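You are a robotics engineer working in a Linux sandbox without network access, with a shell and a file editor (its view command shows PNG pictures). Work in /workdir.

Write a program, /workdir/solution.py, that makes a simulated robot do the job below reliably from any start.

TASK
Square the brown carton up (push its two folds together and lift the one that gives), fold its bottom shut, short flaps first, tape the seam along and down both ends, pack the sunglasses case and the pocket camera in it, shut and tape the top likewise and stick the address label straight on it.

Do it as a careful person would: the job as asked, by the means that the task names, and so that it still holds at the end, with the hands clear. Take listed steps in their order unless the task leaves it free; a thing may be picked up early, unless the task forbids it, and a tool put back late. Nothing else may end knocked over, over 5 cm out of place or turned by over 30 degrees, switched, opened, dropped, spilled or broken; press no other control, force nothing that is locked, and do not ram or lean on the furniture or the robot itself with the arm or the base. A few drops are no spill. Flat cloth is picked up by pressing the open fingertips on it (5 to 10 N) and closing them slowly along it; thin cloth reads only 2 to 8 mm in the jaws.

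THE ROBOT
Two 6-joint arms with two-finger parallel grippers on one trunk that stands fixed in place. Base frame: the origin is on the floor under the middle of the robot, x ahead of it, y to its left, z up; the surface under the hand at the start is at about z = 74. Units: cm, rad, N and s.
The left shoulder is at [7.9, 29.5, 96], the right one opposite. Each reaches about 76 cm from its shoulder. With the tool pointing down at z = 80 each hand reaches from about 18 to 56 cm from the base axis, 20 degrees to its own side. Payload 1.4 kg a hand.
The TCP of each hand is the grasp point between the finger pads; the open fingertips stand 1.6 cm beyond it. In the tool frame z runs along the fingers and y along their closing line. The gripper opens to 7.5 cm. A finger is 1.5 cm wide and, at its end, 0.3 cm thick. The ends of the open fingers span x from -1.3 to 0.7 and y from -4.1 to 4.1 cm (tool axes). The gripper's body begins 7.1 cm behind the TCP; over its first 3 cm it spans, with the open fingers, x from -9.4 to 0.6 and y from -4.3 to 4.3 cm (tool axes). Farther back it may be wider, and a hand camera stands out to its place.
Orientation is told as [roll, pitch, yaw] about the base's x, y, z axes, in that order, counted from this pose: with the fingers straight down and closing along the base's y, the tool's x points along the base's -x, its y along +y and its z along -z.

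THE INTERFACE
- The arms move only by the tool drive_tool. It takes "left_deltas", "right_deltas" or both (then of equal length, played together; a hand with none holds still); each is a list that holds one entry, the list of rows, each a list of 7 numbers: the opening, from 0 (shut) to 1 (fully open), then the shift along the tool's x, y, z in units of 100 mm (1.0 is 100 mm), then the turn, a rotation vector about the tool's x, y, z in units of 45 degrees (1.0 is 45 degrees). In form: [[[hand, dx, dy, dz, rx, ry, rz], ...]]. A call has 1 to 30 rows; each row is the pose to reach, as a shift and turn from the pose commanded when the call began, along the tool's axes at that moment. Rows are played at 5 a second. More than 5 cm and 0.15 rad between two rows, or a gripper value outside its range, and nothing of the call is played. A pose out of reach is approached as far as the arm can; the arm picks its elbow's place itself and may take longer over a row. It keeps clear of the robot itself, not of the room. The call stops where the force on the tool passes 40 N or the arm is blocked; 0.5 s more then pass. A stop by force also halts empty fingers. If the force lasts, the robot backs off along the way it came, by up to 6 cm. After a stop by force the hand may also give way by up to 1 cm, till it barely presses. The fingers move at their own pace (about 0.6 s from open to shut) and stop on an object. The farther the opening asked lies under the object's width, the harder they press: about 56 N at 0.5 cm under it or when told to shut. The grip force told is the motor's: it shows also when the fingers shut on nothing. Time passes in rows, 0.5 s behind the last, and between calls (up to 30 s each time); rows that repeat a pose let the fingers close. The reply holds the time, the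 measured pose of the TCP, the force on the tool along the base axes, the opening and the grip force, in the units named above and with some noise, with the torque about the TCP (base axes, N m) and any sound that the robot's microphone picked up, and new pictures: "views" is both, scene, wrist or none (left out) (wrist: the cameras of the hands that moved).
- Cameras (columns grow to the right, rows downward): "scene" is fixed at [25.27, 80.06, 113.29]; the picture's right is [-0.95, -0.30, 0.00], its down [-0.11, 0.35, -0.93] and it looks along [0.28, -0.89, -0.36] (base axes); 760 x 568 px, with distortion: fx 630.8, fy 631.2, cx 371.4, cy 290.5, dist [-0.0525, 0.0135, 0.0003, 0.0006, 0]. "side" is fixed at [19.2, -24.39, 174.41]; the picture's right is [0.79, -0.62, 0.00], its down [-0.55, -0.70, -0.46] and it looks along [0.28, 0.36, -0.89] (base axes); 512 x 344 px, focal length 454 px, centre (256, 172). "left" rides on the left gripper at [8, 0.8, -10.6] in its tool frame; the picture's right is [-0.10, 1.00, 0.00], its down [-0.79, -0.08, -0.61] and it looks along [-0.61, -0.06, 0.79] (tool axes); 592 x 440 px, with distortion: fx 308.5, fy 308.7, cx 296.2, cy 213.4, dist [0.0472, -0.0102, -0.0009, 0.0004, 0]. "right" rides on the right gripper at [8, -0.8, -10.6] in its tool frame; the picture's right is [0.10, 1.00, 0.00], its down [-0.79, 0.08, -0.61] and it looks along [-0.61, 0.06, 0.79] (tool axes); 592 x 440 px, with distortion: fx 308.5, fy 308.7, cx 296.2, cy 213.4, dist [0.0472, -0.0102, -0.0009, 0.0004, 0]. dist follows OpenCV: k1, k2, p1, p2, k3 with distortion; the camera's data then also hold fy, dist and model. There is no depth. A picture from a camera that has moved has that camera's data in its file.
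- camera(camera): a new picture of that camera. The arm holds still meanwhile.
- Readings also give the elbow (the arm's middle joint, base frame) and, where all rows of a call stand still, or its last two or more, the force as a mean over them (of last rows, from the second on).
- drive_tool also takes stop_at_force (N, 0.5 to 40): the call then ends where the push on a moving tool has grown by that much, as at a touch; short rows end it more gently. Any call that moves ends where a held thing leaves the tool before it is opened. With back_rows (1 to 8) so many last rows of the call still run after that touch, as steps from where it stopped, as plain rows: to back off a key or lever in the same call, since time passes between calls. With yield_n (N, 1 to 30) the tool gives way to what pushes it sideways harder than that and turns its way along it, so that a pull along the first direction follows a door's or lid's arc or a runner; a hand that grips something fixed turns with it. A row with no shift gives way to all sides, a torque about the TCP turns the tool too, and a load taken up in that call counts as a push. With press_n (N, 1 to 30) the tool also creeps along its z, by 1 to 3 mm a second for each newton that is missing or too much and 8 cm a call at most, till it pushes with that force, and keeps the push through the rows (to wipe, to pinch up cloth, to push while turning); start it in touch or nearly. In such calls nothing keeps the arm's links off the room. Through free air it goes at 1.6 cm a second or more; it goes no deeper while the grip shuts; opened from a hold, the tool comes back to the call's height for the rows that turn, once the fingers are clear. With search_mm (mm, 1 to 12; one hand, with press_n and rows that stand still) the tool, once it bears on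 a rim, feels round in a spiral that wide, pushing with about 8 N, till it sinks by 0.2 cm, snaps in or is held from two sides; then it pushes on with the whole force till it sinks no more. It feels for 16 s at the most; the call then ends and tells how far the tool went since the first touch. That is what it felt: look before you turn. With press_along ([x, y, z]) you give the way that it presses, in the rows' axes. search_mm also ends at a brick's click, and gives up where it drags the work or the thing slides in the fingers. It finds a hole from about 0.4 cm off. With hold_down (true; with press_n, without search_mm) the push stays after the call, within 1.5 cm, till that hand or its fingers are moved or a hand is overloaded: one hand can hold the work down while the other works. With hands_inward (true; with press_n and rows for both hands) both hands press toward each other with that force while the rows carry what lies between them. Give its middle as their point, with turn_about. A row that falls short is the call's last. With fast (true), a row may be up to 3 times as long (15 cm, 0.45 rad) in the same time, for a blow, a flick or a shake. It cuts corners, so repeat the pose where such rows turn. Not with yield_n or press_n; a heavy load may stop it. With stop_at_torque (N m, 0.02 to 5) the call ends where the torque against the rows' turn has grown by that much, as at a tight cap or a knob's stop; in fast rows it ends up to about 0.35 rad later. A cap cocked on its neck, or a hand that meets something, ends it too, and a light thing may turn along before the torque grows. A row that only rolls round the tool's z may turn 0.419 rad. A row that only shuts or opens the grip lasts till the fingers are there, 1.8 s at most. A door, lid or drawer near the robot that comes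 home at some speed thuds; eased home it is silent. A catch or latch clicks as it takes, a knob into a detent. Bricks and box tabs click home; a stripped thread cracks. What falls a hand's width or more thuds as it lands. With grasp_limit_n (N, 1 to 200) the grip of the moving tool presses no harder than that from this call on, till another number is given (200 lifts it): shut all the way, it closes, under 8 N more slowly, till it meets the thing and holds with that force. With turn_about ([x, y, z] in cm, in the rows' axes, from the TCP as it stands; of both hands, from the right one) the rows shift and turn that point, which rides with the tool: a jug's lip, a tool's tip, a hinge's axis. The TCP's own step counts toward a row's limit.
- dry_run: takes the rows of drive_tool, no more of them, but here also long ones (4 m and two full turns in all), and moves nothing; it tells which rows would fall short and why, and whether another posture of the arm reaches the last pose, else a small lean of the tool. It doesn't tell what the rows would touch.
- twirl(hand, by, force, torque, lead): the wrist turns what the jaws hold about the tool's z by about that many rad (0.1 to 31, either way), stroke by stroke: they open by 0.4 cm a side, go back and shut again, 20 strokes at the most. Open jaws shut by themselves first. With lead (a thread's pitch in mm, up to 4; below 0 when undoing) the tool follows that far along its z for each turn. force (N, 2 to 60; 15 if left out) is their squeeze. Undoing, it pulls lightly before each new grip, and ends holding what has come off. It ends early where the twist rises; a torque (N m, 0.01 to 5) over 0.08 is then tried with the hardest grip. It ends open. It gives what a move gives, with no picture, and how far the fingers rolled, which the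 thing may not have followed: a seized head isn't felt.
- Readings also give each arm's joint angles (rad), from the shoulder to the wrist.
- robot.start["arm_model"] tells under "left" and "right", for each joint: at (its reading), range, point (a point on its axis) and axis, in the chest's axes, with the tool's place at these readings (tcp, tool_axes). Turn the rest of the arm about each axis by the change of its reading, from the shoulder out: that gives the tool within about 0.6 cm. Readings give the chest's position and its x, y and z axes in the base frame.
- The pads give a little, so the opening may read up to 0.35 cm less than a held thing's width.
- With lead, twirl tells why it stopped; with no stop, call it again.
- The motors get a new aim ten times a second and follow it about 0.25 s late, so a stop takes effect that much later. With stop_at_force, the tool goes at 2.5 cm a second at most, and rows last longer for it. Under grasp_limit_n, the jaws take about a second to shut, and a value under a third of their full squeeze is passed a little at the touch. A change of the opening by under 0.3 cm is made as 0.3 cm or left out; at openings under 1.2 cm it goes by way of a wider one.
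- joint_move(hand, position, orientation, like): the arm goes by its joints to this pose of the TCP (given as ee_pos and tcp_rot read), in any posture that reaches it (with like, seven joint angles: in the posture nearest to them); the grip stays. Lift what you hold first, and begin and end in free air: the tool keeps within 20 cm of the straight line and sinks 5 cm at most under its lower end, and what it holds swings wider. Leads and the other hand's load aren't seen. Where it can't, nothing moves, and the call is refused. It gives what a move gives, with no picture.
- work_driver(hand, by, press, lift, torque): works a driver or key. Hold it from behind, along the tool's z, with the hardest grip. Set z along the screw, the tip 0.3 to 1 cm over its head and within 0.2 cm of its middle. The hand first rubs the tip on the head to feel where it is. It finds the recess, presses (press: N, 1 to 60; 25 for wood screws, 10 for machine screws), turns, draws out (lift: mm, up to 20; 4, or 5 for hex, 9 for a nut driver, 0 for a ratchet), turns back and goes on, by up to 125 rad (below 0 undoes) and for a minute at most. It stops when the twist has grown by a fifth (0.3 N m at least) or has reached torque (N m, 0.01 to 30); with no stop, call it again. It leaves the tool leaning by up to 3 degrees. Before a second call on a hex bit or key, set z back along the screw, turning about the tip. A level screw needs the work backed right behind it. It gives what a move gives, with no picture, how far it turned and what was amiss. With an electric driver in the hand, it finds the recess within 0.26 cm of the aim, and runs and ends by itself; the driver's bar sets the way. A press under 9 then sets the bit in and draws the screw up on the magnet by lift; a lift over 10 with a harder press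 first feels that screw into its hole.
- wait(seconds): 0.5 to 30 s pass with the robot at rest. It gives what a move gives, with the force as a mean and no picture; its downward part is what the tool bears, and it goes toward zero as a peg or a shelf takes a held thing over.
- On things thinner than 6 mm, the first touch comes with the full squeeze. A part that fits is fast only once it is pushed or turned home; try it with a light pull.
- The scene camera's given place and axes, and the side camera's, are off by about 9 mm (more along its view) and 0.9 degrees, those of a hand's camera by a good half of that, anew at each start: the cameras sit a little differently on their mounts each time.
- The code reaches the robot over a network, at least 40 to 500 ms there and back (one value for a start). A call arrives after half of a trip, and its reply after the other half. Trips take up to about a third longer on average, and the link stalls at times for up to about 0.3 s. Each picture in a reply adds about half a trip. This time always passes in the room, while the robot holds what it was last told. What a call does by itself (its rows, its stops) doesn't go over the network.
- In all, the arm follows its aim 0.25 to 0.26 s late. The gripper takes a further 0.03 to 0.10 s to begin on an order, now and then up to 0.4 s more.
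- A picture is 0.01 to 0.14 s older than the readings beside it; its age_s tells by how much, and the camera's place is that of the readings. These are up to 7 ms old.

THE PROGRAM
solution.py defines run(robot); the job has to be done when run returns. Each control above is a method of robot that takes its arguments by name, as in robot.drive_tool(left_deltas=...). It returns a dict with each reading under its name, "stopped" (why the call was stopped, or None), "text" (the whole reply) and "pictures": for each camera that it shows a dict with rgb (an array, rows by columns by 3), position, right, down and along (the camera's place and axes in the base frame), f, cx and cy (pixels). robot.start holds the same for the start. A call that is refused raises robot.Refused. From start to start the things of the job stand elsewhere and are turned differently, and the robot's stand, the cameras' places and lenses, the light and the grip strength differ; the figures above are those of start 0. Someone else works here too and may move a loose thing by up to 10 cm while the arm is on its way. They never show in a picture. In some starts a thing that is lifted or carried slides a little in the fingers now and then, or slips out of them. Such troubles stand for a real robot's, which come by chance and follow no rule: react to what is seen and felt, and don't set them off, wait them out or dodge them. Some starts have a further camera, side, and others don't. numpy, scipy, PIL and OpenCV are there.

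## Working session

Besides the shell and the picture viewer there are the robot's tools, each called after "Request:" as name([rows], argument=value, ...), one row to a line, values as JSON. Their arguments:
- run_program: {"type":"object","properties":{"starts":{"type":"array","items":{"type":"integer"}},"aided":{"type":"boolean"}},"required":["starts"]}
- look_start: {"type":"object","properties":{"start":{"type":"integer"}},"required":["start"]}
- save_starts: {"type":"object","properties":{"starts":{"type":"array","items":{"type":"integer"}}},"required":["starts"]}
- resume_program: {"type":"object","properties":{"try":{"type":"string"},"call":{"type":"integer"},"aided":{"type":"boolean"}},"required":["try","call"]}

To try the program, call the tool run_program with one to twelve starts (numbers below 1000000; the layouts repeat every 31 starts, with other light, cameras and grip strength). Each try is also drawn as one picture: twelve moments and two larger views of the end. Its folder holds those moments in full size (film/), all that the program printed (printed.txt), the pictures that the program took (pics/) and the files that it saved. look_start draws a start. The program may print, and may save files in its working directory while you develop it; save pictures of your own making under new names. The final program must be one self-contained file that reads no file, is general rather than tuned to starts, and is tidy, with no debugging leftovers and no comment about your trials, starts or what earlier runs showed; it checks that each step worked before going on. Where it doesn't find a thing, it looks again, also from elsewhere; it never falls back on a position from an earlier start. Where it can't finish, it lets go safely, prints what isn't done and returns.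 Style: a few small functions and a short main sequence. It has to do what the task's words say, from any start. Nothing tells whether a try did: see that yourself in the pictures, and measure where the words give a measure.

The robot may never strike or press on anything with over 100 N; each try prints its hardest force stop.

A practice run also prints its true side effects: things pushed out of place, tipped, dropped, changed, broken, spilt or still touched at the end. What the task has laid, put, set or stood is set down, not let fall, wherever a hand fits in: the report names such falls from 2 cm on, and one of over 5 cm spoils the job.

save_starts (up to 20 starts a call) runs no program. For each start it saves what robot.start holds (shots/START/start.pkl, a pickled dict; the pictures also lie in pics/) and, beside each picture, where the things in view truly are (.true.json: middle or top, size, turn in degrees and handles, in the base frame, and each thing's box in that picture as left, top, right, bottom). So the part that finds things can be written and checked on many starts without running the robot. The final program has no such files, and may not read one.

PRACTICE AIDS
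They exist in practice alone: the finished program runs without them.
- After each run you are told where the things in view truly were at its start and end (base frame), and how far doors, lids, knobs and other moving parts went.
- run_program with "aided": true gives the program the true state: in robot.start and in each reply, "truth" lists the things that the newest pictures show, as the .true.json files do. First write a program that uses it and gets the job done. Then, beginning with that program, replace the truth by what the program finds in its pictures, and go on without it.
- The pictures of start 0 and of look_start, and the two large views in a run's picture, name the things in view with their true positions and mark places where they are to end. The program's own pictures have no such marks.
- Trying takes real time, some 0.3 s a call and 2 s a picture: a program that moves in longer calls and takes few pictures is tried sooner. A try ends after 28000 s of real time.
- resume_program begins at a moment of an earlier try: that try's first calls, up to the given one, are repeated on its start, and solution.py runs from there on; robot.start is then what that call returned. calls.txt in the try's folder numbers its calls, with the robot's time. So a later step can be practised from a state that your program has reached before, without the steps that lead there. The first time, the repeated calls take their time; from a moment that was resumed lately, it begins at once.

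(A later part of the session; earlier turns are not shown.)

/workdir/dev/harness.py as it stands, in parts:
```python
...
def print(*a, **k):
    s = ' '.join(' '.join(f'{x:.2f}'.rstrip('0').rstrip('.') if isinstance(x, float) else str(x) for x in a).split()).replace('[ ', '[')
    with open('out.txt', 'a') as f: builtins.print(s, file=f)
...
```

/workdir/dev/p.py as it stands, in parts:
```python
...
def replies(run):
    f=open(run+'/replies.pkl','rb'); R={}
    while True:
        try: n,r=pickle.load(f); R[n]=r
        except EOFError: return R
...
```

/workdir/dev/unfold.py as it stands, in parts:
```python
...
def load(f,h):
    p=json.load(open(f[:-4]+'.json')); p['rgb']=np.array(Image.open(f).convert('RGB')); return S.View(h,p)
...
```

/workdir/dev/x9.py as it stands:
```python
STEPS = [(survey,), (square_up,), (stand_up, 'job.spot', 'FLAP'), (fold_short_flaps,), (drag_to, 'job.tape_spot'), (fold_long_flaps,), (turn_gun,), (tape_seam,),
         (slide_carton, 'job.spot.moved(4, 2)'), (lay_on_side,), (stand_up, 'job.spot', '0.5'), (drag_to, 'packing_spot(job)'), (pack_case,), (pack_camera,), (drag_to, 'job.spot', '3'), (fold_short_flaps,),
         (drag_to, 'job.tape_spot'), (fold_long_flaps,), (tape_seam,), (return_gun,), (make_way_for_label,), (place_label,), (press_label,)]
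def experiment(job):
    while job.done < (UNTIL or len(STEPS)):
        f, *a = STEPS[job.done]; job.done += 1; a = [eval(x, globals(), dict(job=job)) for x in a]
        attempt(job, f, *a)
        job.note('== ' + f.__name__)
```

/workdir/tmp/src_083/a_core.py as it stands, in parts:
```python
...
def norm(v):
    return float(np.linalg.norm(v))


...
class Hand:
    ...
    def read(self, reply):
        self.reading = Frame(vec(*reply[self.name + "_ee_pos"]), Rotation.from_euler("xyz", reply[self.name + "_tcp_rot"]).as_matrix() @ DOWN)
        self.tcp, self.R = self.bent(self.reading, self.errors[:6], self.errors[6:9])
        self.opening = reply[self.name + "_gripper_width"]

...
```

View /workdir/tmp/m.png

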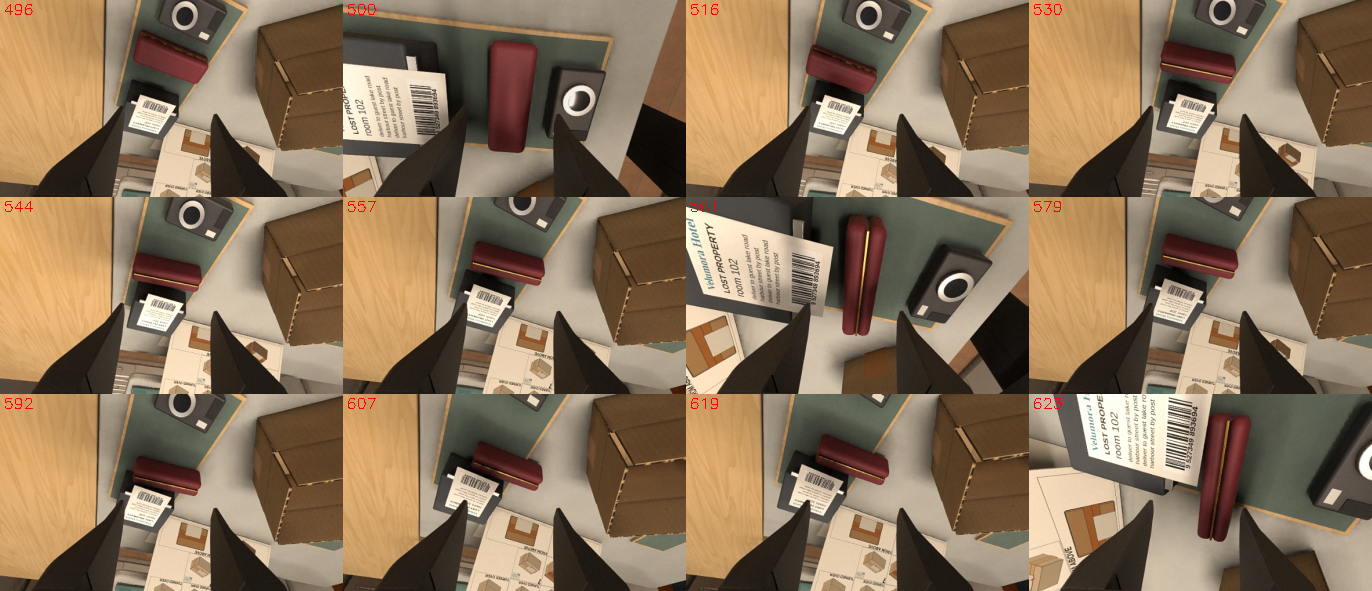

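```bash
cd /workdir && U=6 dev/mk x9.py && grep -n "job.note" src/c_steps.py | head -20; dev/r 078_start101 250 309 200 "flaps|pressed"; dev/r 078_start100 200 266 200 "flaps|pressed"
```

```text
60:            job.note("TROUBLE")
104:    job.note("room", ease(flat), ease(goal), goal.p - flat.p, goal.yaw - flat.yaw)
124:        job.note("meet")
139:        job.note("push", angle, newtons, norm(low.p - fold.p) - norm(left.p - right.p))
148:    job.note("let go")
189:        job.note("crease", *step)
192:    job.note("steep")
194:    job.note("left gone")
197:    job.note("pressed")
199:    job.note("released")
245:    job.note("at flap")
247:    job.note("pinched")
250:    job.note("upright")
276:    job.note("pinched", hand.name, out)
279:    job.note("bent")
309:        job.note("flaps")
312:    job.note("pressed")
380:        job.note("flaps", angle, rig.left.bias, rig.right.bias)
383:    job.note("pressed")
408:        job.note("held", gap)
[268] flaps 0 [0.2 -0.2 0.5] [-0.4 0.5 0.5] L[39.7 16. 96.8]e[-0.1 0. -0. ] R[51.2 5.8 96.9]e[-0.3 0. -0.1] C[39.3,15.7,86.1]y-132t90 bbf=2 btf=1 fbf=1 lbf=89 ltf=1 lw=87
[269] flaps 7 [0.3 -0.3 0.4] [-0.3 0.6 0.5] L[40. 15.7 96.9]e[0.1 -0.1 -0.1] R[50.3 6.1 96.8]e[0.1 0.1 -0. ] C[39.1,15.8,86.1]y-134t90 bbf=7 btf=1 fbf=7 lbf=89 ltf=1 lw=87
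[270] flaps 14 [0.4 -0.5 0.5] [-0.2 0.7 0.5] L[40.6 15.3 96.7]e[0.1 -0.2 0. ] R[49.8 6.5 96.8]e[0.1 0.1 -0. ] C[39.1,15.9,86.1]y-134t90 bbf=12 btf=1 fbf=13 lbf=89 ltf=1 lw=87
[272] flaps 21 [0.7 -0.7 0.7] [-0.4 1.1 0.4] L[41.2 14.5 96.8]e[-0.1 0.1 -0.2] R[49.5 6.9 96.7]e[-0.1 0.2 -0. ] C[39.1,15.9,86.1]y-134t90 bbf=16 btf=1 fbf=21 lbf=89 ltf=1 lw=87
[273] flaps 28 [0.6 -0.6 0.6] [-0.5 0.9 0.3] L[41.7 14.1 96.6]e[-0.1 0.2 -0.2] R[49. 7.8 96.5]e[-0.1 -0.2 -0. ] C[38.9,16.1,86.1]y-134t90 bbf=23 fbf=31 ftf=2 lbf=89 ltf=1 lw=89
[277] flaps 35 [0.4 -0.3 0.6] [-0.1 -0.1 0.6] L[42.1 13.7 96.1]e[-0.1 0.1 -0. ] R[48.3 8.2 96.1]e[0.2 -0.2 0.1] C[38.8,16.2,86.1]y-134t90 bbf=33 fbf=38 ftf=3 lbf=89 ltf=1 lw=88
[278] flaps 42 [0.5 -0.4 0.5] [-0.1 -0.1 0.5] L[42.4 13.5 95.8]e[0.1 -0. -0.1] R[48.1 8.3 95.9]e[-0. 0. -0.1] C[38.9,16.2,86.1]y-134t90 bbf=36 fbf=42 ftf=3 lbf=89 ltf=1 lw=88
[279] flaps 49 [0.6 -0.4 0.5] [0. -0.1 0.6] L[42.8 13.1 95.3]e[0.1 -0. 0. ] R[47.6 8.8 95.2]e[0.1 -0.1 0.1] C[38.9,16.2,86.1]y-134t90 bbf=46 fbf=50 ftf=2 lbf=89 ltf=1 lw=88
[280] flaps 56 [0.6 -0.4 0.7] [0.1 -0.1 0.8] L[43.2 12.8 94.6]e[0. -0. 0.2] R[47.2 9. 94.6]e[0.1 0. 0.2] C[38.9,16.1,86.1]y-134t90 bbf=55 btf=1 fbf=59 ftf=2 lbf=89 ltf=1 lw=87
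[284] flaps 63 [0.9 -0.5 1.8] [0.6 0.1 1.6] L[43.4 12.5 94.1]e[0.1 -0. 0.2] R[46.8 9.2 94. ]e[0.2 0.1 0.3] C[38.9,16.1,86.1]y-134t90 bbf=62 btf=1 fbf=66 ftf=2 lbf=89 ltf=1 lw=87
[288] flaps 70 [1.8 -0.7 2.5] [0.5 0.5 1.9] L[43.6 12.4 93.4]e[0.2 -0. 0.3] R[46.7 9.4 93.5]e[0. 0.1 0.2] C[38.9,16.1,86.1]y-134t90 bbf=69 btf=1 fbf=74 ftf=2 lbf=89 ltf=1 lw=87
[292] flaps 77 [3. -0.7 3. ] [0.5 0.7 3. ] L[43.9 12.5 92.6]e[0.4 0. 0.5] R[46. 9.1 92.8]e[0.2 0.2 0.3] C[38.9,16.1,86.1]y-134t90 bbf=78 btf=1 fbf=83 ftf=2 ltf=1 lw=87
[296] flaps 84 [3. -0.1 3. ] [0.2 1.1 3. ] L[44. 12.6 91.9]e[0.8 0.1 0.5] R[45.8 9. 92.4]e[-0.1 0.1 0. ] C[38.9,16.1,86.1]y-134t90 bbf=82 ftf=2 ltf=1 lw=87
[298] pressed L[44. 12.7 91.8]e[1.2 0.3 -0.1] R[45.7 8.6 91.6]e[-0.3 0.2 0.1] C[38.9,16.2,86.1]y-134t90 ftf=2 ltf=1 lw=87
[309] == fold_long_flaps R[36.7 3.4 107. ]e[0.5 0.4 0.1] C[40.8,17.0,86.1]y-140t90 bbf=53 fbf=53 ftf=1 lbf=89 ltf=1 lw=87
[219] flaps 0 [0.1 -0.1 0.2] [0.1 0.1 -0. ] L[34.3 5. 96.7]e[0. -0.1 0.1] R[45.6 -5.3 96.9]e[0.1 0.1 -0.1] C[33.8,4.8,86.1]y-131t90 btf=1 fbf=1 lbf=89 lw=89
[220] flaps 7 [0.2 -0.1 0.2] [-0.1 0.1 -0. ] L[34.7 4.5 96.8]e[0.1 0. 0. ] R[45.4 -4.7 96.8]e[-0.2 0. 0. ] C[33.9,4.7,86.1]y-130t90 bbf=4 btf=1 fbf=6 lbf=89 lw=88
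[222] flaps 14 [0.3 -0.3 0.3] [-0.4 0.1 0.1] L[35.3 4. 96.8]e[0. -0. -0.] R[44.9 -4.3 96.7]e[-0.2 0. 0.1] C[33.9,4.8,86.1]y-130t90 bbf=10 btf=1 fbf=12 lbf=89 lw=88
[226] flaps 21 [-0.1 0.3 -0.4] [-1.2 0.4 0. ] L[36.3 3.1 97.1]e[-0.5 0.4 -0.5] R[44.2 -3.8 96.6]e[-0. -0. 0.] C[33.6,5.0,86.1]y-130t90 bbf=15 fbf=25 ftf=3 lbf=89 lw=88
[230] flaps 28 [-0.6 0.9 -1.1] [-0.8 0.4 -0.5] L[36.5 2.9 96.6]e[-0.2 0.2 -0.2] R[43.6 -3.4 96.6]e[0.1 -0. -0.1] C[33.2,5.4,86.1]y-130t90 bbf=17 fbf=34 ftf=6 lbf=89 lw=88
[231] flaps 35 [-0.5 0.8 -1.2] [-0.9 0.4 -0.5] L[36.6 2.8 96.3]e[0.1 -0. -0.1] R[43.4 -2.9 96.1]e[-0.1 -0.1 -0. ] C[33.0,5.5,86.1]y-130t90 bbf=20 fbf=38 ftf=8 lbf=89 lw=89
[232] flaps 42 [-0.5 0.8 -1.1] [-0.8 0.2 -0.5] L[37.1 2.4 95.6]e[0.1 -0.1 0.1] R[42.7 -2.4 95.7]e[0.1 -0.2 0.1] C[33.0,5.6,86.1]y-130t90 bbf=32 fbf=48 ftf=9 lbf=89 lw=89
[236] flaps 49 [-0. 0.4 0.2] [0.3 -0.4 0. ] L[37.3 2.2 95. ]e[0.2 -0.1 0.3] R[42. -2.2 95.1]e[0.5 -0.1 0.2] C[32.8,5.7,86.1]y-130t90 bbf=42 btf=-1 fbf=56 ftf=9 lbf=89 lw=87
[240] flaps 56 [0.5 -0.1 1.1] [0.9 -0.1 0.2] L[37.8 1.8 94.5]e[0.1 -0.1 0.3] R[41.9 -2. 94.7]e[0.2 0. 0.1] C[33.0,5.5,86.1]y-130t90 bbf=50 btf=1 fbf=61 ftf=8 lbf=89 lw=87
[244] flaps 63 [0.9 -0.5 1.7] [1.4 0.2 0.9] L[38.1 1.5 94.1]e[0.1 -0.1 0.2] R[41.6 -1.8 94. ]e[0.1 0.1 0.3] C[33.1,5.4,86.1]y-130t90 bbf=60 btf=2 fbf=67 ftf=6 lbf=89 lw=87
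[245] flaps 70 [1.1 -0.6 1.8] [1.3 0.3 0.9] L[38.3 1.4 93.6]e[0.2 -0.1 0.1] R[41.6 -1.7 93.7]e[-0.1 0.2 0. ] C[33.2,5.4,86.1]y-130t90 bbf=65 btf=3 fbf=72 ftf=6 lbf=89 lw=87
[249] flaps 77 [2.6 -0.5 2.9] [0.3 0.1 1.6] L[38.7 1.7 92.7]e[0.3 -0.2 0.4] R[41.1 -1.7 92.9]e[-0.2 0. 0.2] C[33.1,5.4,86.1]y-130t90 bbf=75 btf=2 fbf=80 ftf=6 lw=87
[253] flaps 84 [3. -1.3 3. ] [-0.8 0.2 1.2] L[39. 1.9 91.8]e[0.5 -0.3 0.7] R[40.7 -2. 92.4]e[-0.2 0.1 0.1] C[33.1,5.4,86.1]y-130t90 bbf=82 btf=2 ftf=6 lw=87
[255] pressed L[39.2 1.8 91.7]e[0.6 0.2 0. ] R[39.3 -2.7 91.7]e[0.8 0.4 0. ] C[33.4,5.2,86.1]y-130t90 btf=4 ftf=3 lw=87
[266] == fold_long_flaps R[31.7 -7.2 107. ]e[0.1 0.3 0.1] C[35.1,6.4,86.1]y-137t90 bbf=53 btf=1 fbf=53 ftf=1 lbf=89 lw=89
```

Request:
run_program(starts=[132,125], aided=true)

```text
start 132: the program ran to its end; ended at 476 s after 262 calls; force stops 0; side effects: none; picture: runs/085_start132/film.png
truly, at the start (base frame, cm): brown carton middle [53.0, 26.6, 74.2], turned -109.0 degrees; sunglasses case middle [49.9, -12.1, 77.1], turned -88.0 degrees; brown carton inside top [48.8, 28.0, 81.3], turned -109.0 degrees; pocket camera middle [41.6, -12.4, 76.9], turned -88.0 degrees; address label middle [61.7, -11.8, 82.7], turned -88.0 degrees; brown carton back bottom flap middle [40.3, 16.1, 75.1], turned to 0.0 degrees (shut 90.0, open 0.0); brown carton front bottom flap middle [44.8, 29.3, 74.2], turned to 0.0 degrees (shut 90.0, open 0.0); brown carton right bottom flap middle [39.7, 13.1, 74.4], turned to -0.0 degrees (shut 90.0, open 0.0); brown carton left bottom flap middle [46.2, 32.1, 74.8], turned to 0.0 degrees (shut 90.0, open 0.0); brown carton back wall middle [48.5, 13.3, 75.1], turned to 178.0 degrees (shut 90.0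, open 0.0); brown carton left wall middle [54.0, 29.4, 74.8], turned to 2.0 degrees (shut 90.0, open 0.0); brown carton back top flap middle [56.7, 10.6, 75.1], turned to 0.0 degrees (shut 90.0, open 0.0); brown carton right top flap middle [55.4, 7.8, 74.4], turned to -0.0 degrees (shut 90.0, open 0.0); brown carton front top flap middle [61.2, 23.8, 74.2], turned to 0.0 degrees (shut 90.0, open 0.0); brown carton left top flap middle [61.8, 26.8, 74.8], turned to 0.0 degrees (shut 90.0, open 0.0); blue tape gun middle [54.0, 47.2, 78.1], turned -1.0 degrees
truly, at the end (base frame, cm): brown carton middle [40.0, 17.3, 86.1], turned -141.0 degrees; sunglasses case middle [49.9, -12.1, 77.1], turned -88.0 degrees; brown carton inside top [44.5, 11.7, 90.6], turned -141.0 degrees; pocket camera middle [41.6, -12.4, 76.9], turned -88.0 degrees; address label middle [61.7, -11.8, 82.7], turned -88.0 degrees; brown carton right bottom flap middle [39.2, 7.3, 90.8], turned to 89.7 degrees (shut 90.0, open 0.0); brown carton back bottom flap middle [46.7, 7.9, 93.4], turned to 53.1 degrees (shut 90.0, open 0.0); brown carton front bottom flap middle [41.8, 15.1, 93.4], turned to 53.1 degrees (shut 90.0, open 0.0); brown carton right wall middle [36.3, 5.1, 86.1], turned to 87.5 degrees (shut 90.0, open 0.0); brown carton left bottom flap middle [49.4, 15.7, 90.9], turned to 89.5 degrees (shut 90.0, open 0.0); brown carton back wall middle [48.5, 5.7, 86.1], turned to 92.5 degrees (shut 90.0, open 0.0); brown carton right top flap middle [36.3, 5.2, 77.9], turned to -0.0 degrees (shut 90.0, open 0.0); brown carton left wall middle [52.3, 17.8, 86.1], turned to 87.5 degrees (shut 90.0, open 0.0); brown carton back top flap middle [48.5, 5.7, 77.5], turned to 0.5 degrees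 (shut 90.0, open 0.0); brown carton front top flap middle [40.1, 17.2, 77.5], turned to 1.1 degrees (shut 90.0, open 0.0); brown carton left top flap middle [52.3, 17.8, 77.9], turned to 0.0 degrees (shut 90.0, open 0.0)
truly, parts that move: brown carton back bottom flap turns from 90 (shut) to 0 (open) degrees: 0 at the start, -14.2 to 90.2 on the way, 53.1 at the end; brown carton front bottom flap turns from 90 (shut) to 0 (open) degrees: 0 at the start, -3.1 to 90.2 on the way, 53.1 at the end; brown carton right bottom flap turns from 90 (shut) to 0 (open) degrees: -0 at the start, -0.8 to 148 on the way, 89.7 at the end; brown carton left bottom flap turns from 90 (shut) to 0 (open) degrees: 0 at the start, 0 to 147.7 on the way, 89.5 at the end; brown carton back wall turns from 90 (shut) to 0 (open) degrees: 178 at the start, 45 to 178 on the way, 92.5 at the end; brown carton left wall turns from 90 (shut) to 0 (open) degrees: 2 at the start, 2 to 135 on the way, 87.5 at the end; brown carton back top flap turns from 90 (shut) to 0 (open) degrees: 0 at the start, 0 to 2.2 on the way, 0.5 at the end; brown carton right top flap turns from 90 (shut) to 0 (open) degrees: -0 at the start, -0 to -0 on the way, -0 at the end

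start 125: the program ran to its end; ended at 465 s after 272 calls; force stops 1, the hardest at 40 N; side effects: none; picture: runs/085_start125/film.png
truly, at the start (base frame, cm): brown carton middle [46.2, 15.2, 74.2], turned -83.0 degrees; sunglasses case middle [37.5, -25.2, 77.1], turned -98.0 degrees; brown carton inside top [41.8, 14.7, 81.3], turned -83.0 degrees; pocket camera middle [29.3, -24.1, 76.9], turned -98.0 degrees; address label middle [49.2, -26.8, 82.7], turned -98.0 degrees; brown carton left bottom flap middle [37.7, 17.2, 74.8], turned to 0.0 degrees (shut 90.0, open 0.0); brown carton front bottom flap middle [37.7, 14.2, 74.2], turned to 0.0 degrees (shut 90.0, open 0.0); lost property board middle [42.0, -25.8, 74.6], turned -98.0 degrees; brown carton back bottom flap middle [39.4, 0.3, 75.1], turned to 0.0 degrees (shut 90.0, open 0.0); label feeder middle [51.8, -27.1, 78.9], turned -98.0 degrees; brown carton left wall middle [45.9, 18.2, 74.8], turned to 2.0 degrees (shut 90.0, open 0.0); brown carton right bottom flap middle [40.1, -2.6, 74.4], turned to -0.0 degrees (shut 90.0, open 0.0); brown carton back wall middle [47.9, 1.3, 75.1], turned to 178.0 degrees (shut 90.0, open 0.0); blue tape gun middle [36.9, 35.3, 78.1], turned 0.0 degrees; brown carton left top flap middle [54.1, 19.2, 74.8], turned to 0.0 degrees (shut 90.0, open 0.0); brown carton front top flap middle [54.8, 16.3, 74.2], turned to 0.0 degrees (shut 90.0, open 0.0)
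truly, at the end (base frame, cm): brown carton middle [34.9, 6.1, 86.1], turned -137.0 degrees; sunglasses case middle [37.5, -25.2, 77.1], turned -98.0 degrees; brown carton inside top [39.8, 0.8, 90.6], turned -137.0 degrees; pocket camera middle [29.3, -24.1, 76.9], turned -98.0 degrees; address label middle [49.2, -26.8, 82.7], turned -98.0 degrees; brown carton right bottom flap middle [34.8, -3.9, 90.9], turned to 89.0 degrees (shut 90.0, open 0.0); brown carton back bottom flap middle [42.3, -2.7, 93.4], turned to 53.2 degrees (shut 90.0, open 0.0); brown carton front bottom flap middle [36.8, 4.0, 93.4], turned to 53.2 degrees (shut 90.0, open 0.0); brown carton right wall middle [32.1, -6.3, 86.1], turned to 87.9 degrees (shut 90.0, open 0.0); brown carton left bottom flap middle [44.4, 5.2, 90.9], turned to 88.7 degrees (shut 90.0, open 0.0); brown carton back wall middle [44.3, -4.8, 86.1], turned to 92.1 degrees (shut 90.0, open 0.0); brown carton right top flap middle [32.1, -6.3, 77.9], turned to -0.1 degrees (shut 90.0, open 0.0); brown carton left wall middle [47.1, 7.6, 86.1], turned to 87.9 degrees (shut 90.0, open 0.0); brown carton front top flap middle [34.9, 6.1, 77.5], turned to 0.3 degrees (shut 90.0, open 0.0); brown carton back top flap middle [44.2, -4.7, 77.5], turned to 1.2 degrees (shut 90.0, open 0.0); brown carton left top flap middle [47.1, 7.6, 77.9], turned to 0.2 degrees (shut 90.0, open 0.0)
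truly, parts that move: brown carton left bottom flap turns from 90 (shut) to 0 (open) degrees: 0 at the start, 0 to 146.4 on the way, 88.7 at the end; brown carton front bottom flap turns from 90 (shut) to 0 (open) degrees: 0 at the start, 0 to 90.3 on the way, 53.2 at the end; brown carton back bottom flap turns from 90 (shut) to 0 (open) degrees: 0 at the start, -22.8 to 90.3 on the way, 53.2 at the end; brown carton left wall turns from 90 (shut) to 0 (open) degrees: 2 at the start, 2 to 135 on the way, 87.9 at the end; brown carton right bottom flap turns from 90 (shut) to 0 (open) degrees: -0 at the start, -0 to 147 on the way, 89 at the end; brown carton back wall turns from 90 (shut) to 0 (open) degrees: 178 at the start, 45 to 178 on the way, 92.1 at the end; brown carton left top flap turns from 90 (shut) to 0 (open) degrees: 0 at the start, 0 to 0.2 on the way, 0.2 at the end; brown carton front top flap turns from 90 (shut) to 0 (open) degrees: 0 at the start, -0.2 to 5.8 on the way, 0.3 at the end
```

```bash
cd /workdir && dev/r 085_start132 195 262 200 "flaps [0-9]|pressed|seen|==" ; dev/r 085_start125 70 150 210 | head -60
```

```text
[195] pressed L[44.2 17.9 87.3]e[-0.1 -0.6 0.5] R[43. 3.6 86.9]e[0.5 0.9 0.9] C[35.6,11.0,86.1]y-93t90 bbf=-1 btf=1 fbf=-2 lbf=148 lw=88 rbf=148
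[203] seen carton [43.7 11. ] -2 [-4. 86. 89. 11. -2.] q87 err[0.7 -0.1]1
[203] == fold_short_flaps C[35.4,11.0,86.1]y-93t90 bbf=-1 btf=1 fbf=-2 lw=88
[216] seen carton [44.9 11.3] -44 [1. 88. 86. 3. -3.] q81 err[0.6 -0.1]-1
[216] == drag_to C[38.9,15.7,86.1]y-133t90 bbf=-1 btf=1 lw=87
[221] flaps 0 [0.1 -0.1 0.1] [-0.4 0.3 0.5] L[39.4 16.6 96.7]e[-0. -0. 0.1] R[50.6 5.9 96.7]e[-0.2 0.2 0.1] C[38.7,15.9,86.1]y-133t90 bbf=-1 btf=1 fbf=1 lw=87
[222] flaps 7 [0.2 -0.1 0.1] [-0.4 0.4 0.5] L[39.8 16.1 96.8]e[0.1 -0. 0. ] R[50. 6.4 96.8]e[-0. 0.2 0. ] C[38.6,16.0,86.1]y-133t90 bbf=4 btf=1 fbf=7 lw=87
[223] flaps 14 [0.3 -0.3 0.1] [-0.3 0.6 0.7] L[40.2 15.8 96.7]e[0.2 -0.2 0. ] R[49.3 6.9 96.6]e[0.2 0.2 0.2] C[38.6,16.3,86.1]y-134t90 bbf=11 btf=1 fbf=12 lw=87
[225] flaps 21 [0.5 -0.2 0.1] [-0.4 1.1 0.9] L[40.9 15.1 96.8]e[-0.1 0.1 -0.1] R[49. 7.3 96.5]e[-0. 0.2 0.2] C[38.6,16.3,86.1]y-134t90 bbf=14 btf=1 fbf=22 ftf=1 lw=88
[226] flaps 28 [0.4 -0.3 0.1] [-0.5 1. 0.9] L[41.4 14.8 96.4]e[-0.1 -0.1 0. ] R[48.6 8. 96.4]e[-0.1 -0.1 -0. ] C[38.2,16.9,86.1]y-135t90 bbf=16 fbf=32 ftf=3 lbf=89 lw=88
[228] flaps 35 [0.2 -0.5 0.5] [-0.7 0.8 0.7] L[41.9 14.4 95.9]e[-0.1 -0.1 0.3] R[48.2 8.5 96.2]e[-0.1 -0.1 -0.1] C[38.1,17.0,86.1]y-135t90 bbf=22 fbf=40 ftf=4 lbf=89 lw=89
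[230] flaps 42 [0.4 -0.8 0.8] [-0.6 0.4 0.6] L[42.2 14.1 95.5]e[0.1 -0.2 0.2] R[47.6 9. 95.8]e[0.1 -0.3 -0.1] C[38.1,16.9,86.1]y-135t90 bbf=33 fbf=46 ftf=3 lbf=89 lw=88
[232] flaps 49 [0.6 -1.1 1.1] [-0.4 0. 0.6] L[42.5 13.7 95.1]e[0.1 -0.1 0.2] R[47.1 9.3 95.2]e[0.2 -0.2 0.1] C[38.2,16.8,86.1]y-135t90 bbf=43 btf=1 fbf=51 ftf=2 lbf=89 lw=88
[233] flaps 56 [0.7 -1.2 1.3] [-0.4 0. 0.7] L[42.8 13.3 94.6]e[0.1 -0.1 0.2] R[46.9 9.4 94.8]e[0. 0. 0.] C[38.3,16.7,86.1]y-135t90 bbf=49 btf=2 fbf=58 ftf=1 lbf=89 lw=88
[237] flaps 63 [1.1 -1.2 2.1] [0.8 0.4 2. ] L[43. 13. 94.2]e[0.2 0. 0.1] R[46.2 9.5 93.9]e[0.4 0.2 0.4] C[38.4,16.5,86.1]y-136t90 bbf=62 btf=2 fbf=64 lbf=89 lw=87
[241] flaps 70 [2. -1.2 2.5] [1.3 1.1 2.6] L[43.3 12.9 93.6]e[0.2 -0.1 0.1] R[46.2 9.7 93.5]e[0.2 0.2 0.2] C[38.4,16.5,86.1]y-136t90 bbf=67 btf=2 fbf=71 lbf=89 lw=87
[245] flaps 77 [3. -0.8 3. ] [0.8 0.9 3. ] L[43.6 12.8 92.8]e[0.4 0.1 0.3] R[46. 9.8 92.9]e[-0.2 -0.1 0.2] C[38.4,16.5,86.1]y-136t90 bbf=75 btf=2 fbf=79 lbf=89 lw=87
[249] flaps 84 [3. -0.2 3. ] [0.1 1. 2.9] L[43.8 13.1 92.3]e[0.7 0.1 0.1] R[45.5 9.4 92.4]e[-0.1 0.1 0.1] C[38.4,16.5,86.1]y-136t90 bbf=80 btf=2 fbf=84 lw=87
[251] pressed L[43.8 13.5 91.7]e[1.1 -0. -0. ] R[44.8 8.8 91.4]e[0.2 0.4 0.2] C[38.3,16.6,86.1]y-136t90 btf=1 ftf=1 lw=87
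[259] seen carton [45.4 12.1] -50 [0. 87. 86. 55. 48.] q78 err[0.7 -0.2]1
[262] seen seam [45.3 11.4] -50 [11. 99. 97. 50. 49.] q80 err[0.6 -0.8]1
[262] == fold_long_flaps R[36. 4.2 107.1]e[0.2 0.3 -0. ] C[40.0,17.3,86.1]y-141t90 bbf=53 fbf=53 ftf=1 lw=88
[70] seen lying carton [46. 15.2] 7 [3.] q90 err[0. 0.]0
[70] room -2.72 1 [-14. -3. 0.] -0 C[46.2,15.2,74.2]y-83t0 lw=2
[75] STOP None ["left hand out of reach, approached as far as the arm can: row 1 (row 1: the arm would meet the robot's body; short by 0.6 cm and 0.0 rad)"]
[81] seen lying carton [34. 12.4] 4 [3.] q96 err[-0.1 0. ]0
[84] meet L[32.6 24.6 74.4]e[0.5 -0.3 -0. ] R[35.3 -14. 74.4]e[0.7 0.5 0.1] C[34.3,12.3,74.2]y-86t0 btf=-1 lw=2
[85] meet L[32.8 23.3 74.4]e[0.4 -0.1 -0.1] R[35.3 -12. 74.5]e[0.7 -0.4 -0. ] C[34.3,12.8,74.2]y-86t0 btf=-1 lw=2
[86] push 0 9 0.34 L[32.7 23.2 74.5]e[0. 0.1 -0.1] R[35.2 -11.8 74.6]e[0. -0.2 -0.1] C[34.3,12.8,74.2]y-86t0 btf=-1 lw=2
[87] push 10 14 0.62 L[32.8 23.1 74.5]e[-0. 0.2 -0.1] R[34.9 -11.6 76. ]e[0.4 -0.2 0.3] C[34.1,12.8,74.6]y-86t2 btf=-1 lw=2
[88] push 10 23 1.17 L[32.7 22.9 74.5]e[0. 0.4 -0.1] R[34.9 -11.2 76.2]e[0.4 -0.6 0.1] C[34.1,12.9,74.6]y-86t2 btf=-1 lw=2
[89] push 20 23 1.5 L[32.7 22.9 74.5]e[0. 0.4 -0.1] R[34.8 -10.7 78.6]e[0.4 -0.5 -0. ] C[34.1,12.9,74.2]y-86t0 btf=-1 lw=19
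[90] push 28 19 1.79 L[32.7 23. 74.5]e[0. 0.3 -0.1] R[35. -10. 80.6]e[0.2 -0.5 -0.4] C[34.2,12.8,74.2]y-86t0 btf=-1 lw=28
[91] push 40 11 2.13 L[32.7 23.2 74.5]e[0. 0.1 -0.1] R[35.2 -9. 82.7]e[-0.2 0.1 -0.1] C[34.2,12.7,74.3]y-86t0 btf=-1 lw=38
[92] push 52 7 3.08 L[32.7 23.3 74.4]e[0. 0. -0.] R[35.1 -7.3 84.7]e[-0.2 0.4 -0.2] C[34.2,12.6,74.3]y-86t1 btf=-1 lw=50
[93] let go L[32.7 23.2 74.5]e[0. 0.1 -0. ] R[35.7 -13. 84.6]e[-0.2 -0.1 0.1] C[34.1,12.3,74.2]y-87t0 btf=-1 lw=16
[99] seen lying carton [33.8 11.7] 5 [16.] q90 err[0.1 -0.2]1
[103] crease 15.97 0 19 L[33.1 22.3 74.4]e[-0.1 -0.2 -0. ] R[35.5 -9. 77.9]e[0. -0.4 -0.1] C[34.0,12.3,74.2]y-85t0 btf=-1 lw=15
[104] crease 25.97 0 19 L[33. 21.9 74.5]e[-0. 0.2 -0.1] R[35.7 -8.1 80. ]e[-0.3 -0.3 0. ] C[34.0,12.1,74.2]y-85t0 btf=-1 lw=25
[105] crease 35.97 0 19 L[33. 21.9 74.5]e[-0. 0.2 -0.1] R[35.6 -6.9 82.1]e[-0.3 -0.1 -0.1] C[34.0,12.0,74.2]y-84t0 btf=-1 lw=35
[106] crease 45.97 0 19 L[33. 22. 74.5]e[-0. 0.1 -0.1] R[35.5 -5.6 83.6]e[-0.3 0.3 0.1] C[34.0,12.0,74.2]y-85t0 btf=-1 lw=44
[108] crease 55 2.67 19 L[33.2 19.2 74.4]e[-0. 0.2 0. ] R[34.9 -6. 85.5]e[0.3 -0.1 -0.4] C[34.1,9.2,74.2]y-86t0 btf=-1 lw=57
[109] crease 55 5.33 19 L[33.5 17.4 74.4]e[-0.1 -0.7 0. ] R[35.5 -8.4 84.8]e[-0. -0.3 0.2] C[34.4,7.5,74.2]y-85t0 btf=-1 lw=53
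[110] STOP stopped in row 3 (left hand): the force on the tool passed its limit at 40 N (the readings are from after the stop); the commanded pose is now the measured one []
square_up: stopped in row 3 (left hand): the force on the tool passed its limit at 40 N (the readings are from after the stop); the commanded pose is now the measured one
[110] TROUBLE L[33.7 16.1 74.5]e[0. 0. 0.]w0.92 R[35.7 -10.6 84.9]e[0. 0. 0.] C[34.6,5.3,74.3]y-85t1 btf=-1 fbf=1 lw=54
[121] seen lying carton [33.8 7. ] 9 [22.] q87 err[0.1 0. ]0
[125] crease 21.66 0 19 L[32.1 17.3 74.4]e[0. -0. 0.] R[37.1 -13.2 79.1]e[0.1 -0.3 -0. ] C[33.8,7.4,74.2]y-81t0 btf=-1 fbf=1 ftf=1 lw=21
[126] crease 31.66 0 19 L[32.1 17.1 74.4]e[0. 0.1 -0. ] R[37. -12.1 81. ]e[-0. -0.1 0.2] C[33.9,7.4,74.2]y-80t0 btf=-1 fbf=1 ftf=1 lw=30
[127] crease 41.66 0 19 L[32.1 17.1 74.4]e[0. 0.1 -0. ] R[36.8 -10.3 83.3]e[-0.1 -0.3 -0.2] C[33.9,7.3,74.2]y-80t0 btf=-1 fbf=1 ftf=1 lw=42
[128] crease 51.66 0 19 L[32.1 17.2 74.4]e[0. 0.1 -0. ] R[36.5 -8.5 84.9]e[-0.1 -0.2 -0.2] C[33.9,7.3,74.2]y-80t0 btf=-1 fbf=1 ftf=1 lw=53
[129] crease 55 0.67 19 L[32.1 17.1 74.4]e[0.1 -0.5 -0. ] R[36.3 -8.3 85. ]e[0. -0.3 0.1] C[33.9,7.3,74.2]y-80t1 btf=-1 fbf=1 ftf=1 lw=54
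[130] crease 55 1.33 19 L[32.2 16.6 74.4]e[0.1 -0.6 0. ] R[36.1 -9. 84.9]e[0.4 -0.3 0.2] C[33.8,6.8,74.2]y-81t0 btf=-1 fbf=1 ftf=1 lw=53
[131] crease 55 2 19 L[32.3 15.5 74.4]e[0.2 -0.1 0. ] R[36.2 -10.1 84.9]e[0.4 0.2 0.2] C[33.9,5.6,74.2]y-81t0 btf=-1 fbf=1 ftf=1 lw=53
[132] crease 55 2 48 L[32.4 15.1 74.5]e[0. 0.2 -0.1] R[36.4 -10. 85.2]e[0.1 0.1 -0.1] C[34.1,5.3,74.3]y-81t1 btf=-1 fbf=1 ftf=1 lw=56
[133] crease 64.8 2 48 L[32.5 15.1 74.5]e[-0. 0.2 -0.1] R[36.5 -8.7 86. ]e[-0.2 0.7 0.2] C[34.2,5.3,74.3]y-80t1 btf=-1 fbf=1 ftf=1 lw=62
[134] crease 74.6 2 48 L[32.5 15.1 74.5]e[-0. 0.2 -0.1] R[36.1 -6.4 87.1]e[-0.2 0.1 -0.1] C[34.2,5.3,74.4]y-80t1 btf=-1 fbf=1 ftf=1 lw=74
[135] crease 84.4 2 48 L[32.5 15.1 74.5]e[-0. 0.2 -0.1] R[35.6 -4.3 87.7]e[0. -0.1 -0.2] C[34.2,5.2,74.4]y-80t1 btf=-1 fbf=1 ftf=1 lw=85
[136] crease 94.2 2 48 L[32.5 15.1 74.5]e[-0. 0.2 -0.1] R[35.4 -2.2 87.7]e[-0. -0.2 -0.2] C[34.2,5.2,74.4]y-80t1 btf=-1 fbf=1 ftf=1 lw=96
[137] crease 104 2 48 L[32.5 15.2 74.5]e[-0. 0.1 -0.1] R[35.1 -0.3 87.3]e[-0.1 -0.2 -0.2] C[34.2,5.2,74.5]y-80t2 btf=-1 fbf=1 ftf=1 lw=106
[138] steep L[32.5 15.2 74.5]e[0. 0.1 -0.1] R[34.9 0.4 86.9]e[0.1 -0.9 0.3] C[34.2,5.2,74.5]y-80t2 btf=-1 fbf=1 ftf=1 lw=110
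[139] left gone L[30.6 25.1 88.7]e[0.2 0.1 0.3] R[34.8 0.3 86.7]e[0.2 -0.8 0.4] C[34.2,4.9,74.2]y-80t0 btf=-1 fbf=1 ftf=1 lw=109
[141] pressed L[30.6 25.1 88.7]e[0.3 0.1 0.3] R[33.5 3.4 83.5]e[0.8 0.8 -0.1] C[33.7,3.9,74.2]y-80t0 btf=-1 fbf=1 ftf=1 lw=135
[142] released L[30.6 25.1 88.7]e[0.3 0.1 0.3] R[34.9 -1.5 87.3]e[0.4 -0.8 0.2] C[33.7,3.5,74.2]y-80t0 btf=-1 fbf=1 ftf=1 lw=107
[148] seen lying carton [33.5 3.8] 10 [90.] q81 err[0. 0.2]0
[148] == square_up C[33.7,3.6,74.2]y-80t0 btf=-1 fbf=1 ftf=1 lw=92
```

```bash
cd /workdir && cat > dev/fo <<'E'
#!/usr/bin/env python3
# fo run a b : forces
import sys,glob,pickle
f=open(sorted(glob.glob(f'/workdir/runs/{sys.argv[1]}*'))[-1]+'/replies.pkl','rb')
try:
    while True:
        k,r=pickle.load(f)
        if int(sys.argv[2])<=k<=int(sys.argv[3]) and 'left_ee_pos' in r: print(k,'L',r['left_ee_pos'],r['left_contact_force'],'R',r['right_ee_pos'],r['right_contact_force'])
except EOFError: pass
E
chmod +x dev/fo; dev/fo 085_start125 83 86; dev/fo 085_start125 101 112; python3 - <<'E'
import glob,pickle,numpy as np,re
for d in sorted(glob.glob('/workdir/runs/078*')+glob.glob('/workdir/runs/085*')):
    f=open(d+'/replies.pkl','rb');R={}
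    try:
        while True:
            k,r=pickle.load(f)
            if 'left_ee_pos' in r:R[k]=r
    except EOFError: pass
    marks=[(int(m[1]),m[2]) for m in re.finditer(r'\[(\d+)\] == (\w+)',open(d+'/out.txt').read())]
    a=0;o=[]
    for b,n in marks:
        v=[(np.linalg.norm(R[k][s+'_contact_force']),k,s[0]) for k in R if a<k<=b for s in('left','right')]
        if v and max(v)[0]>24: o.append(f'{n}:{max(v)[0]:.0f}{max(v)[2]}@{max(v)[1]}')
        a=b
    print(d[-12:],*o)
E
```

```text
83 L [33.93, 24.64, 78.58] [-0.3, 0.0, 1.4] R [36.24, -13.69, 78.94] [-0.8, -0.5, 0.3]
84 L [32.68, 24.81, 75.84] [-2.1, 0.9, 7.5] R [35.41, -14.19, 76.09] [-1.1, 0.0, 6.5]
85 L [32.82, 23.53, 75.88] [-3.5, 5.4, 7.3] R [35.37, -12.28, 76.19] [0.5, -3.8, 2.7]
86 L [32.8, 23.45, 75.94] [-0.5, 10.1, 7.0] R [35.31, -12.05, 76.29] [1.8, -8.8, 1.1]
101 L [33.4, 24.17, 79.12] [0.8, -0.3, 0.4] R [35.61, -11.03, 82.82] [0.9, -0.3, 1.1]
102 L [32.74, 24.02, 75.84] [-1.3, 1.8, 5.1] R [35.61, -11.1, 80.06] [0.1, -0.8, -0.1]
103 L [32.85, 22.62, 75.89] [-1.9, 3.8, 7.0] R [35.4, -9.28, 79.65] [0.1, -1.5, 0.6]
104 L [32.72, 22.27, 75.92] [-2.2, 9.1, 2.6] R [35.62, -8.47, 81.76] [0.0, -7.1, 2.2]
105 L [32.72, 22.28, 75.92] [-1.5, 9.9, 1.7] R [35.52, -7.34, 83.84] [1.8, -6.5, 1.9]
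106 L [32.74, 22.38, 75.91] [-1.6, 6.9, 3.7] R [35.35, -6.14, 85.37] [0.2, -5.7, 2.1]
107 L [33.35, 20.58, 75.84] [-1.4, 7.9, 4.8] R [34.44, -6.19, 86.84] [-1.9, -3.8, 1.2]
108 L [33.17, 19.5, 75.85] [-1.8, 6.1, 1.9] R [34.84, -6.63, 87.24] [1.1, -4.0, 1.7]
109 L [33.37, 17.66, 75.88] [-1.2, 9.1, 5.4] R [35.45, -9.11, 86.61] [1.5, -1.0, 0.6]
110 L [33.5, 16.24, 75.97] [-1.9, 1.0, 2.6] R [35.72, -11.22, 86.72] [1.7, -5.1, 2.5]
111 L [33.54, 16.43, 75.98] [-0.8, 1.2, 1.3] R [35.62, -11.07, 86.71] [0.0, -2.9, 0.8]
112 L [33.61, 16.26, 76.21] [-0.7, 0.1, 2.9] R [35.89, -11.29, 87.13] [1.5, -3.9, 4.4]
078_start100
078_start101 square_up:26l@112
078_start102 tape_seam:27r@689
078_start103
078_start105
078_start111
/078_start93 square_up:24l@88
/078_start94
/078_start95 tape_seam:25r@326 tape_seam:26r@695
/078_start96 square_up:25l@77
/078_start97
/078_start99 square_up:26l@98
085_start125 square_up:24l@88
085_start132 square_up:24r@89
```

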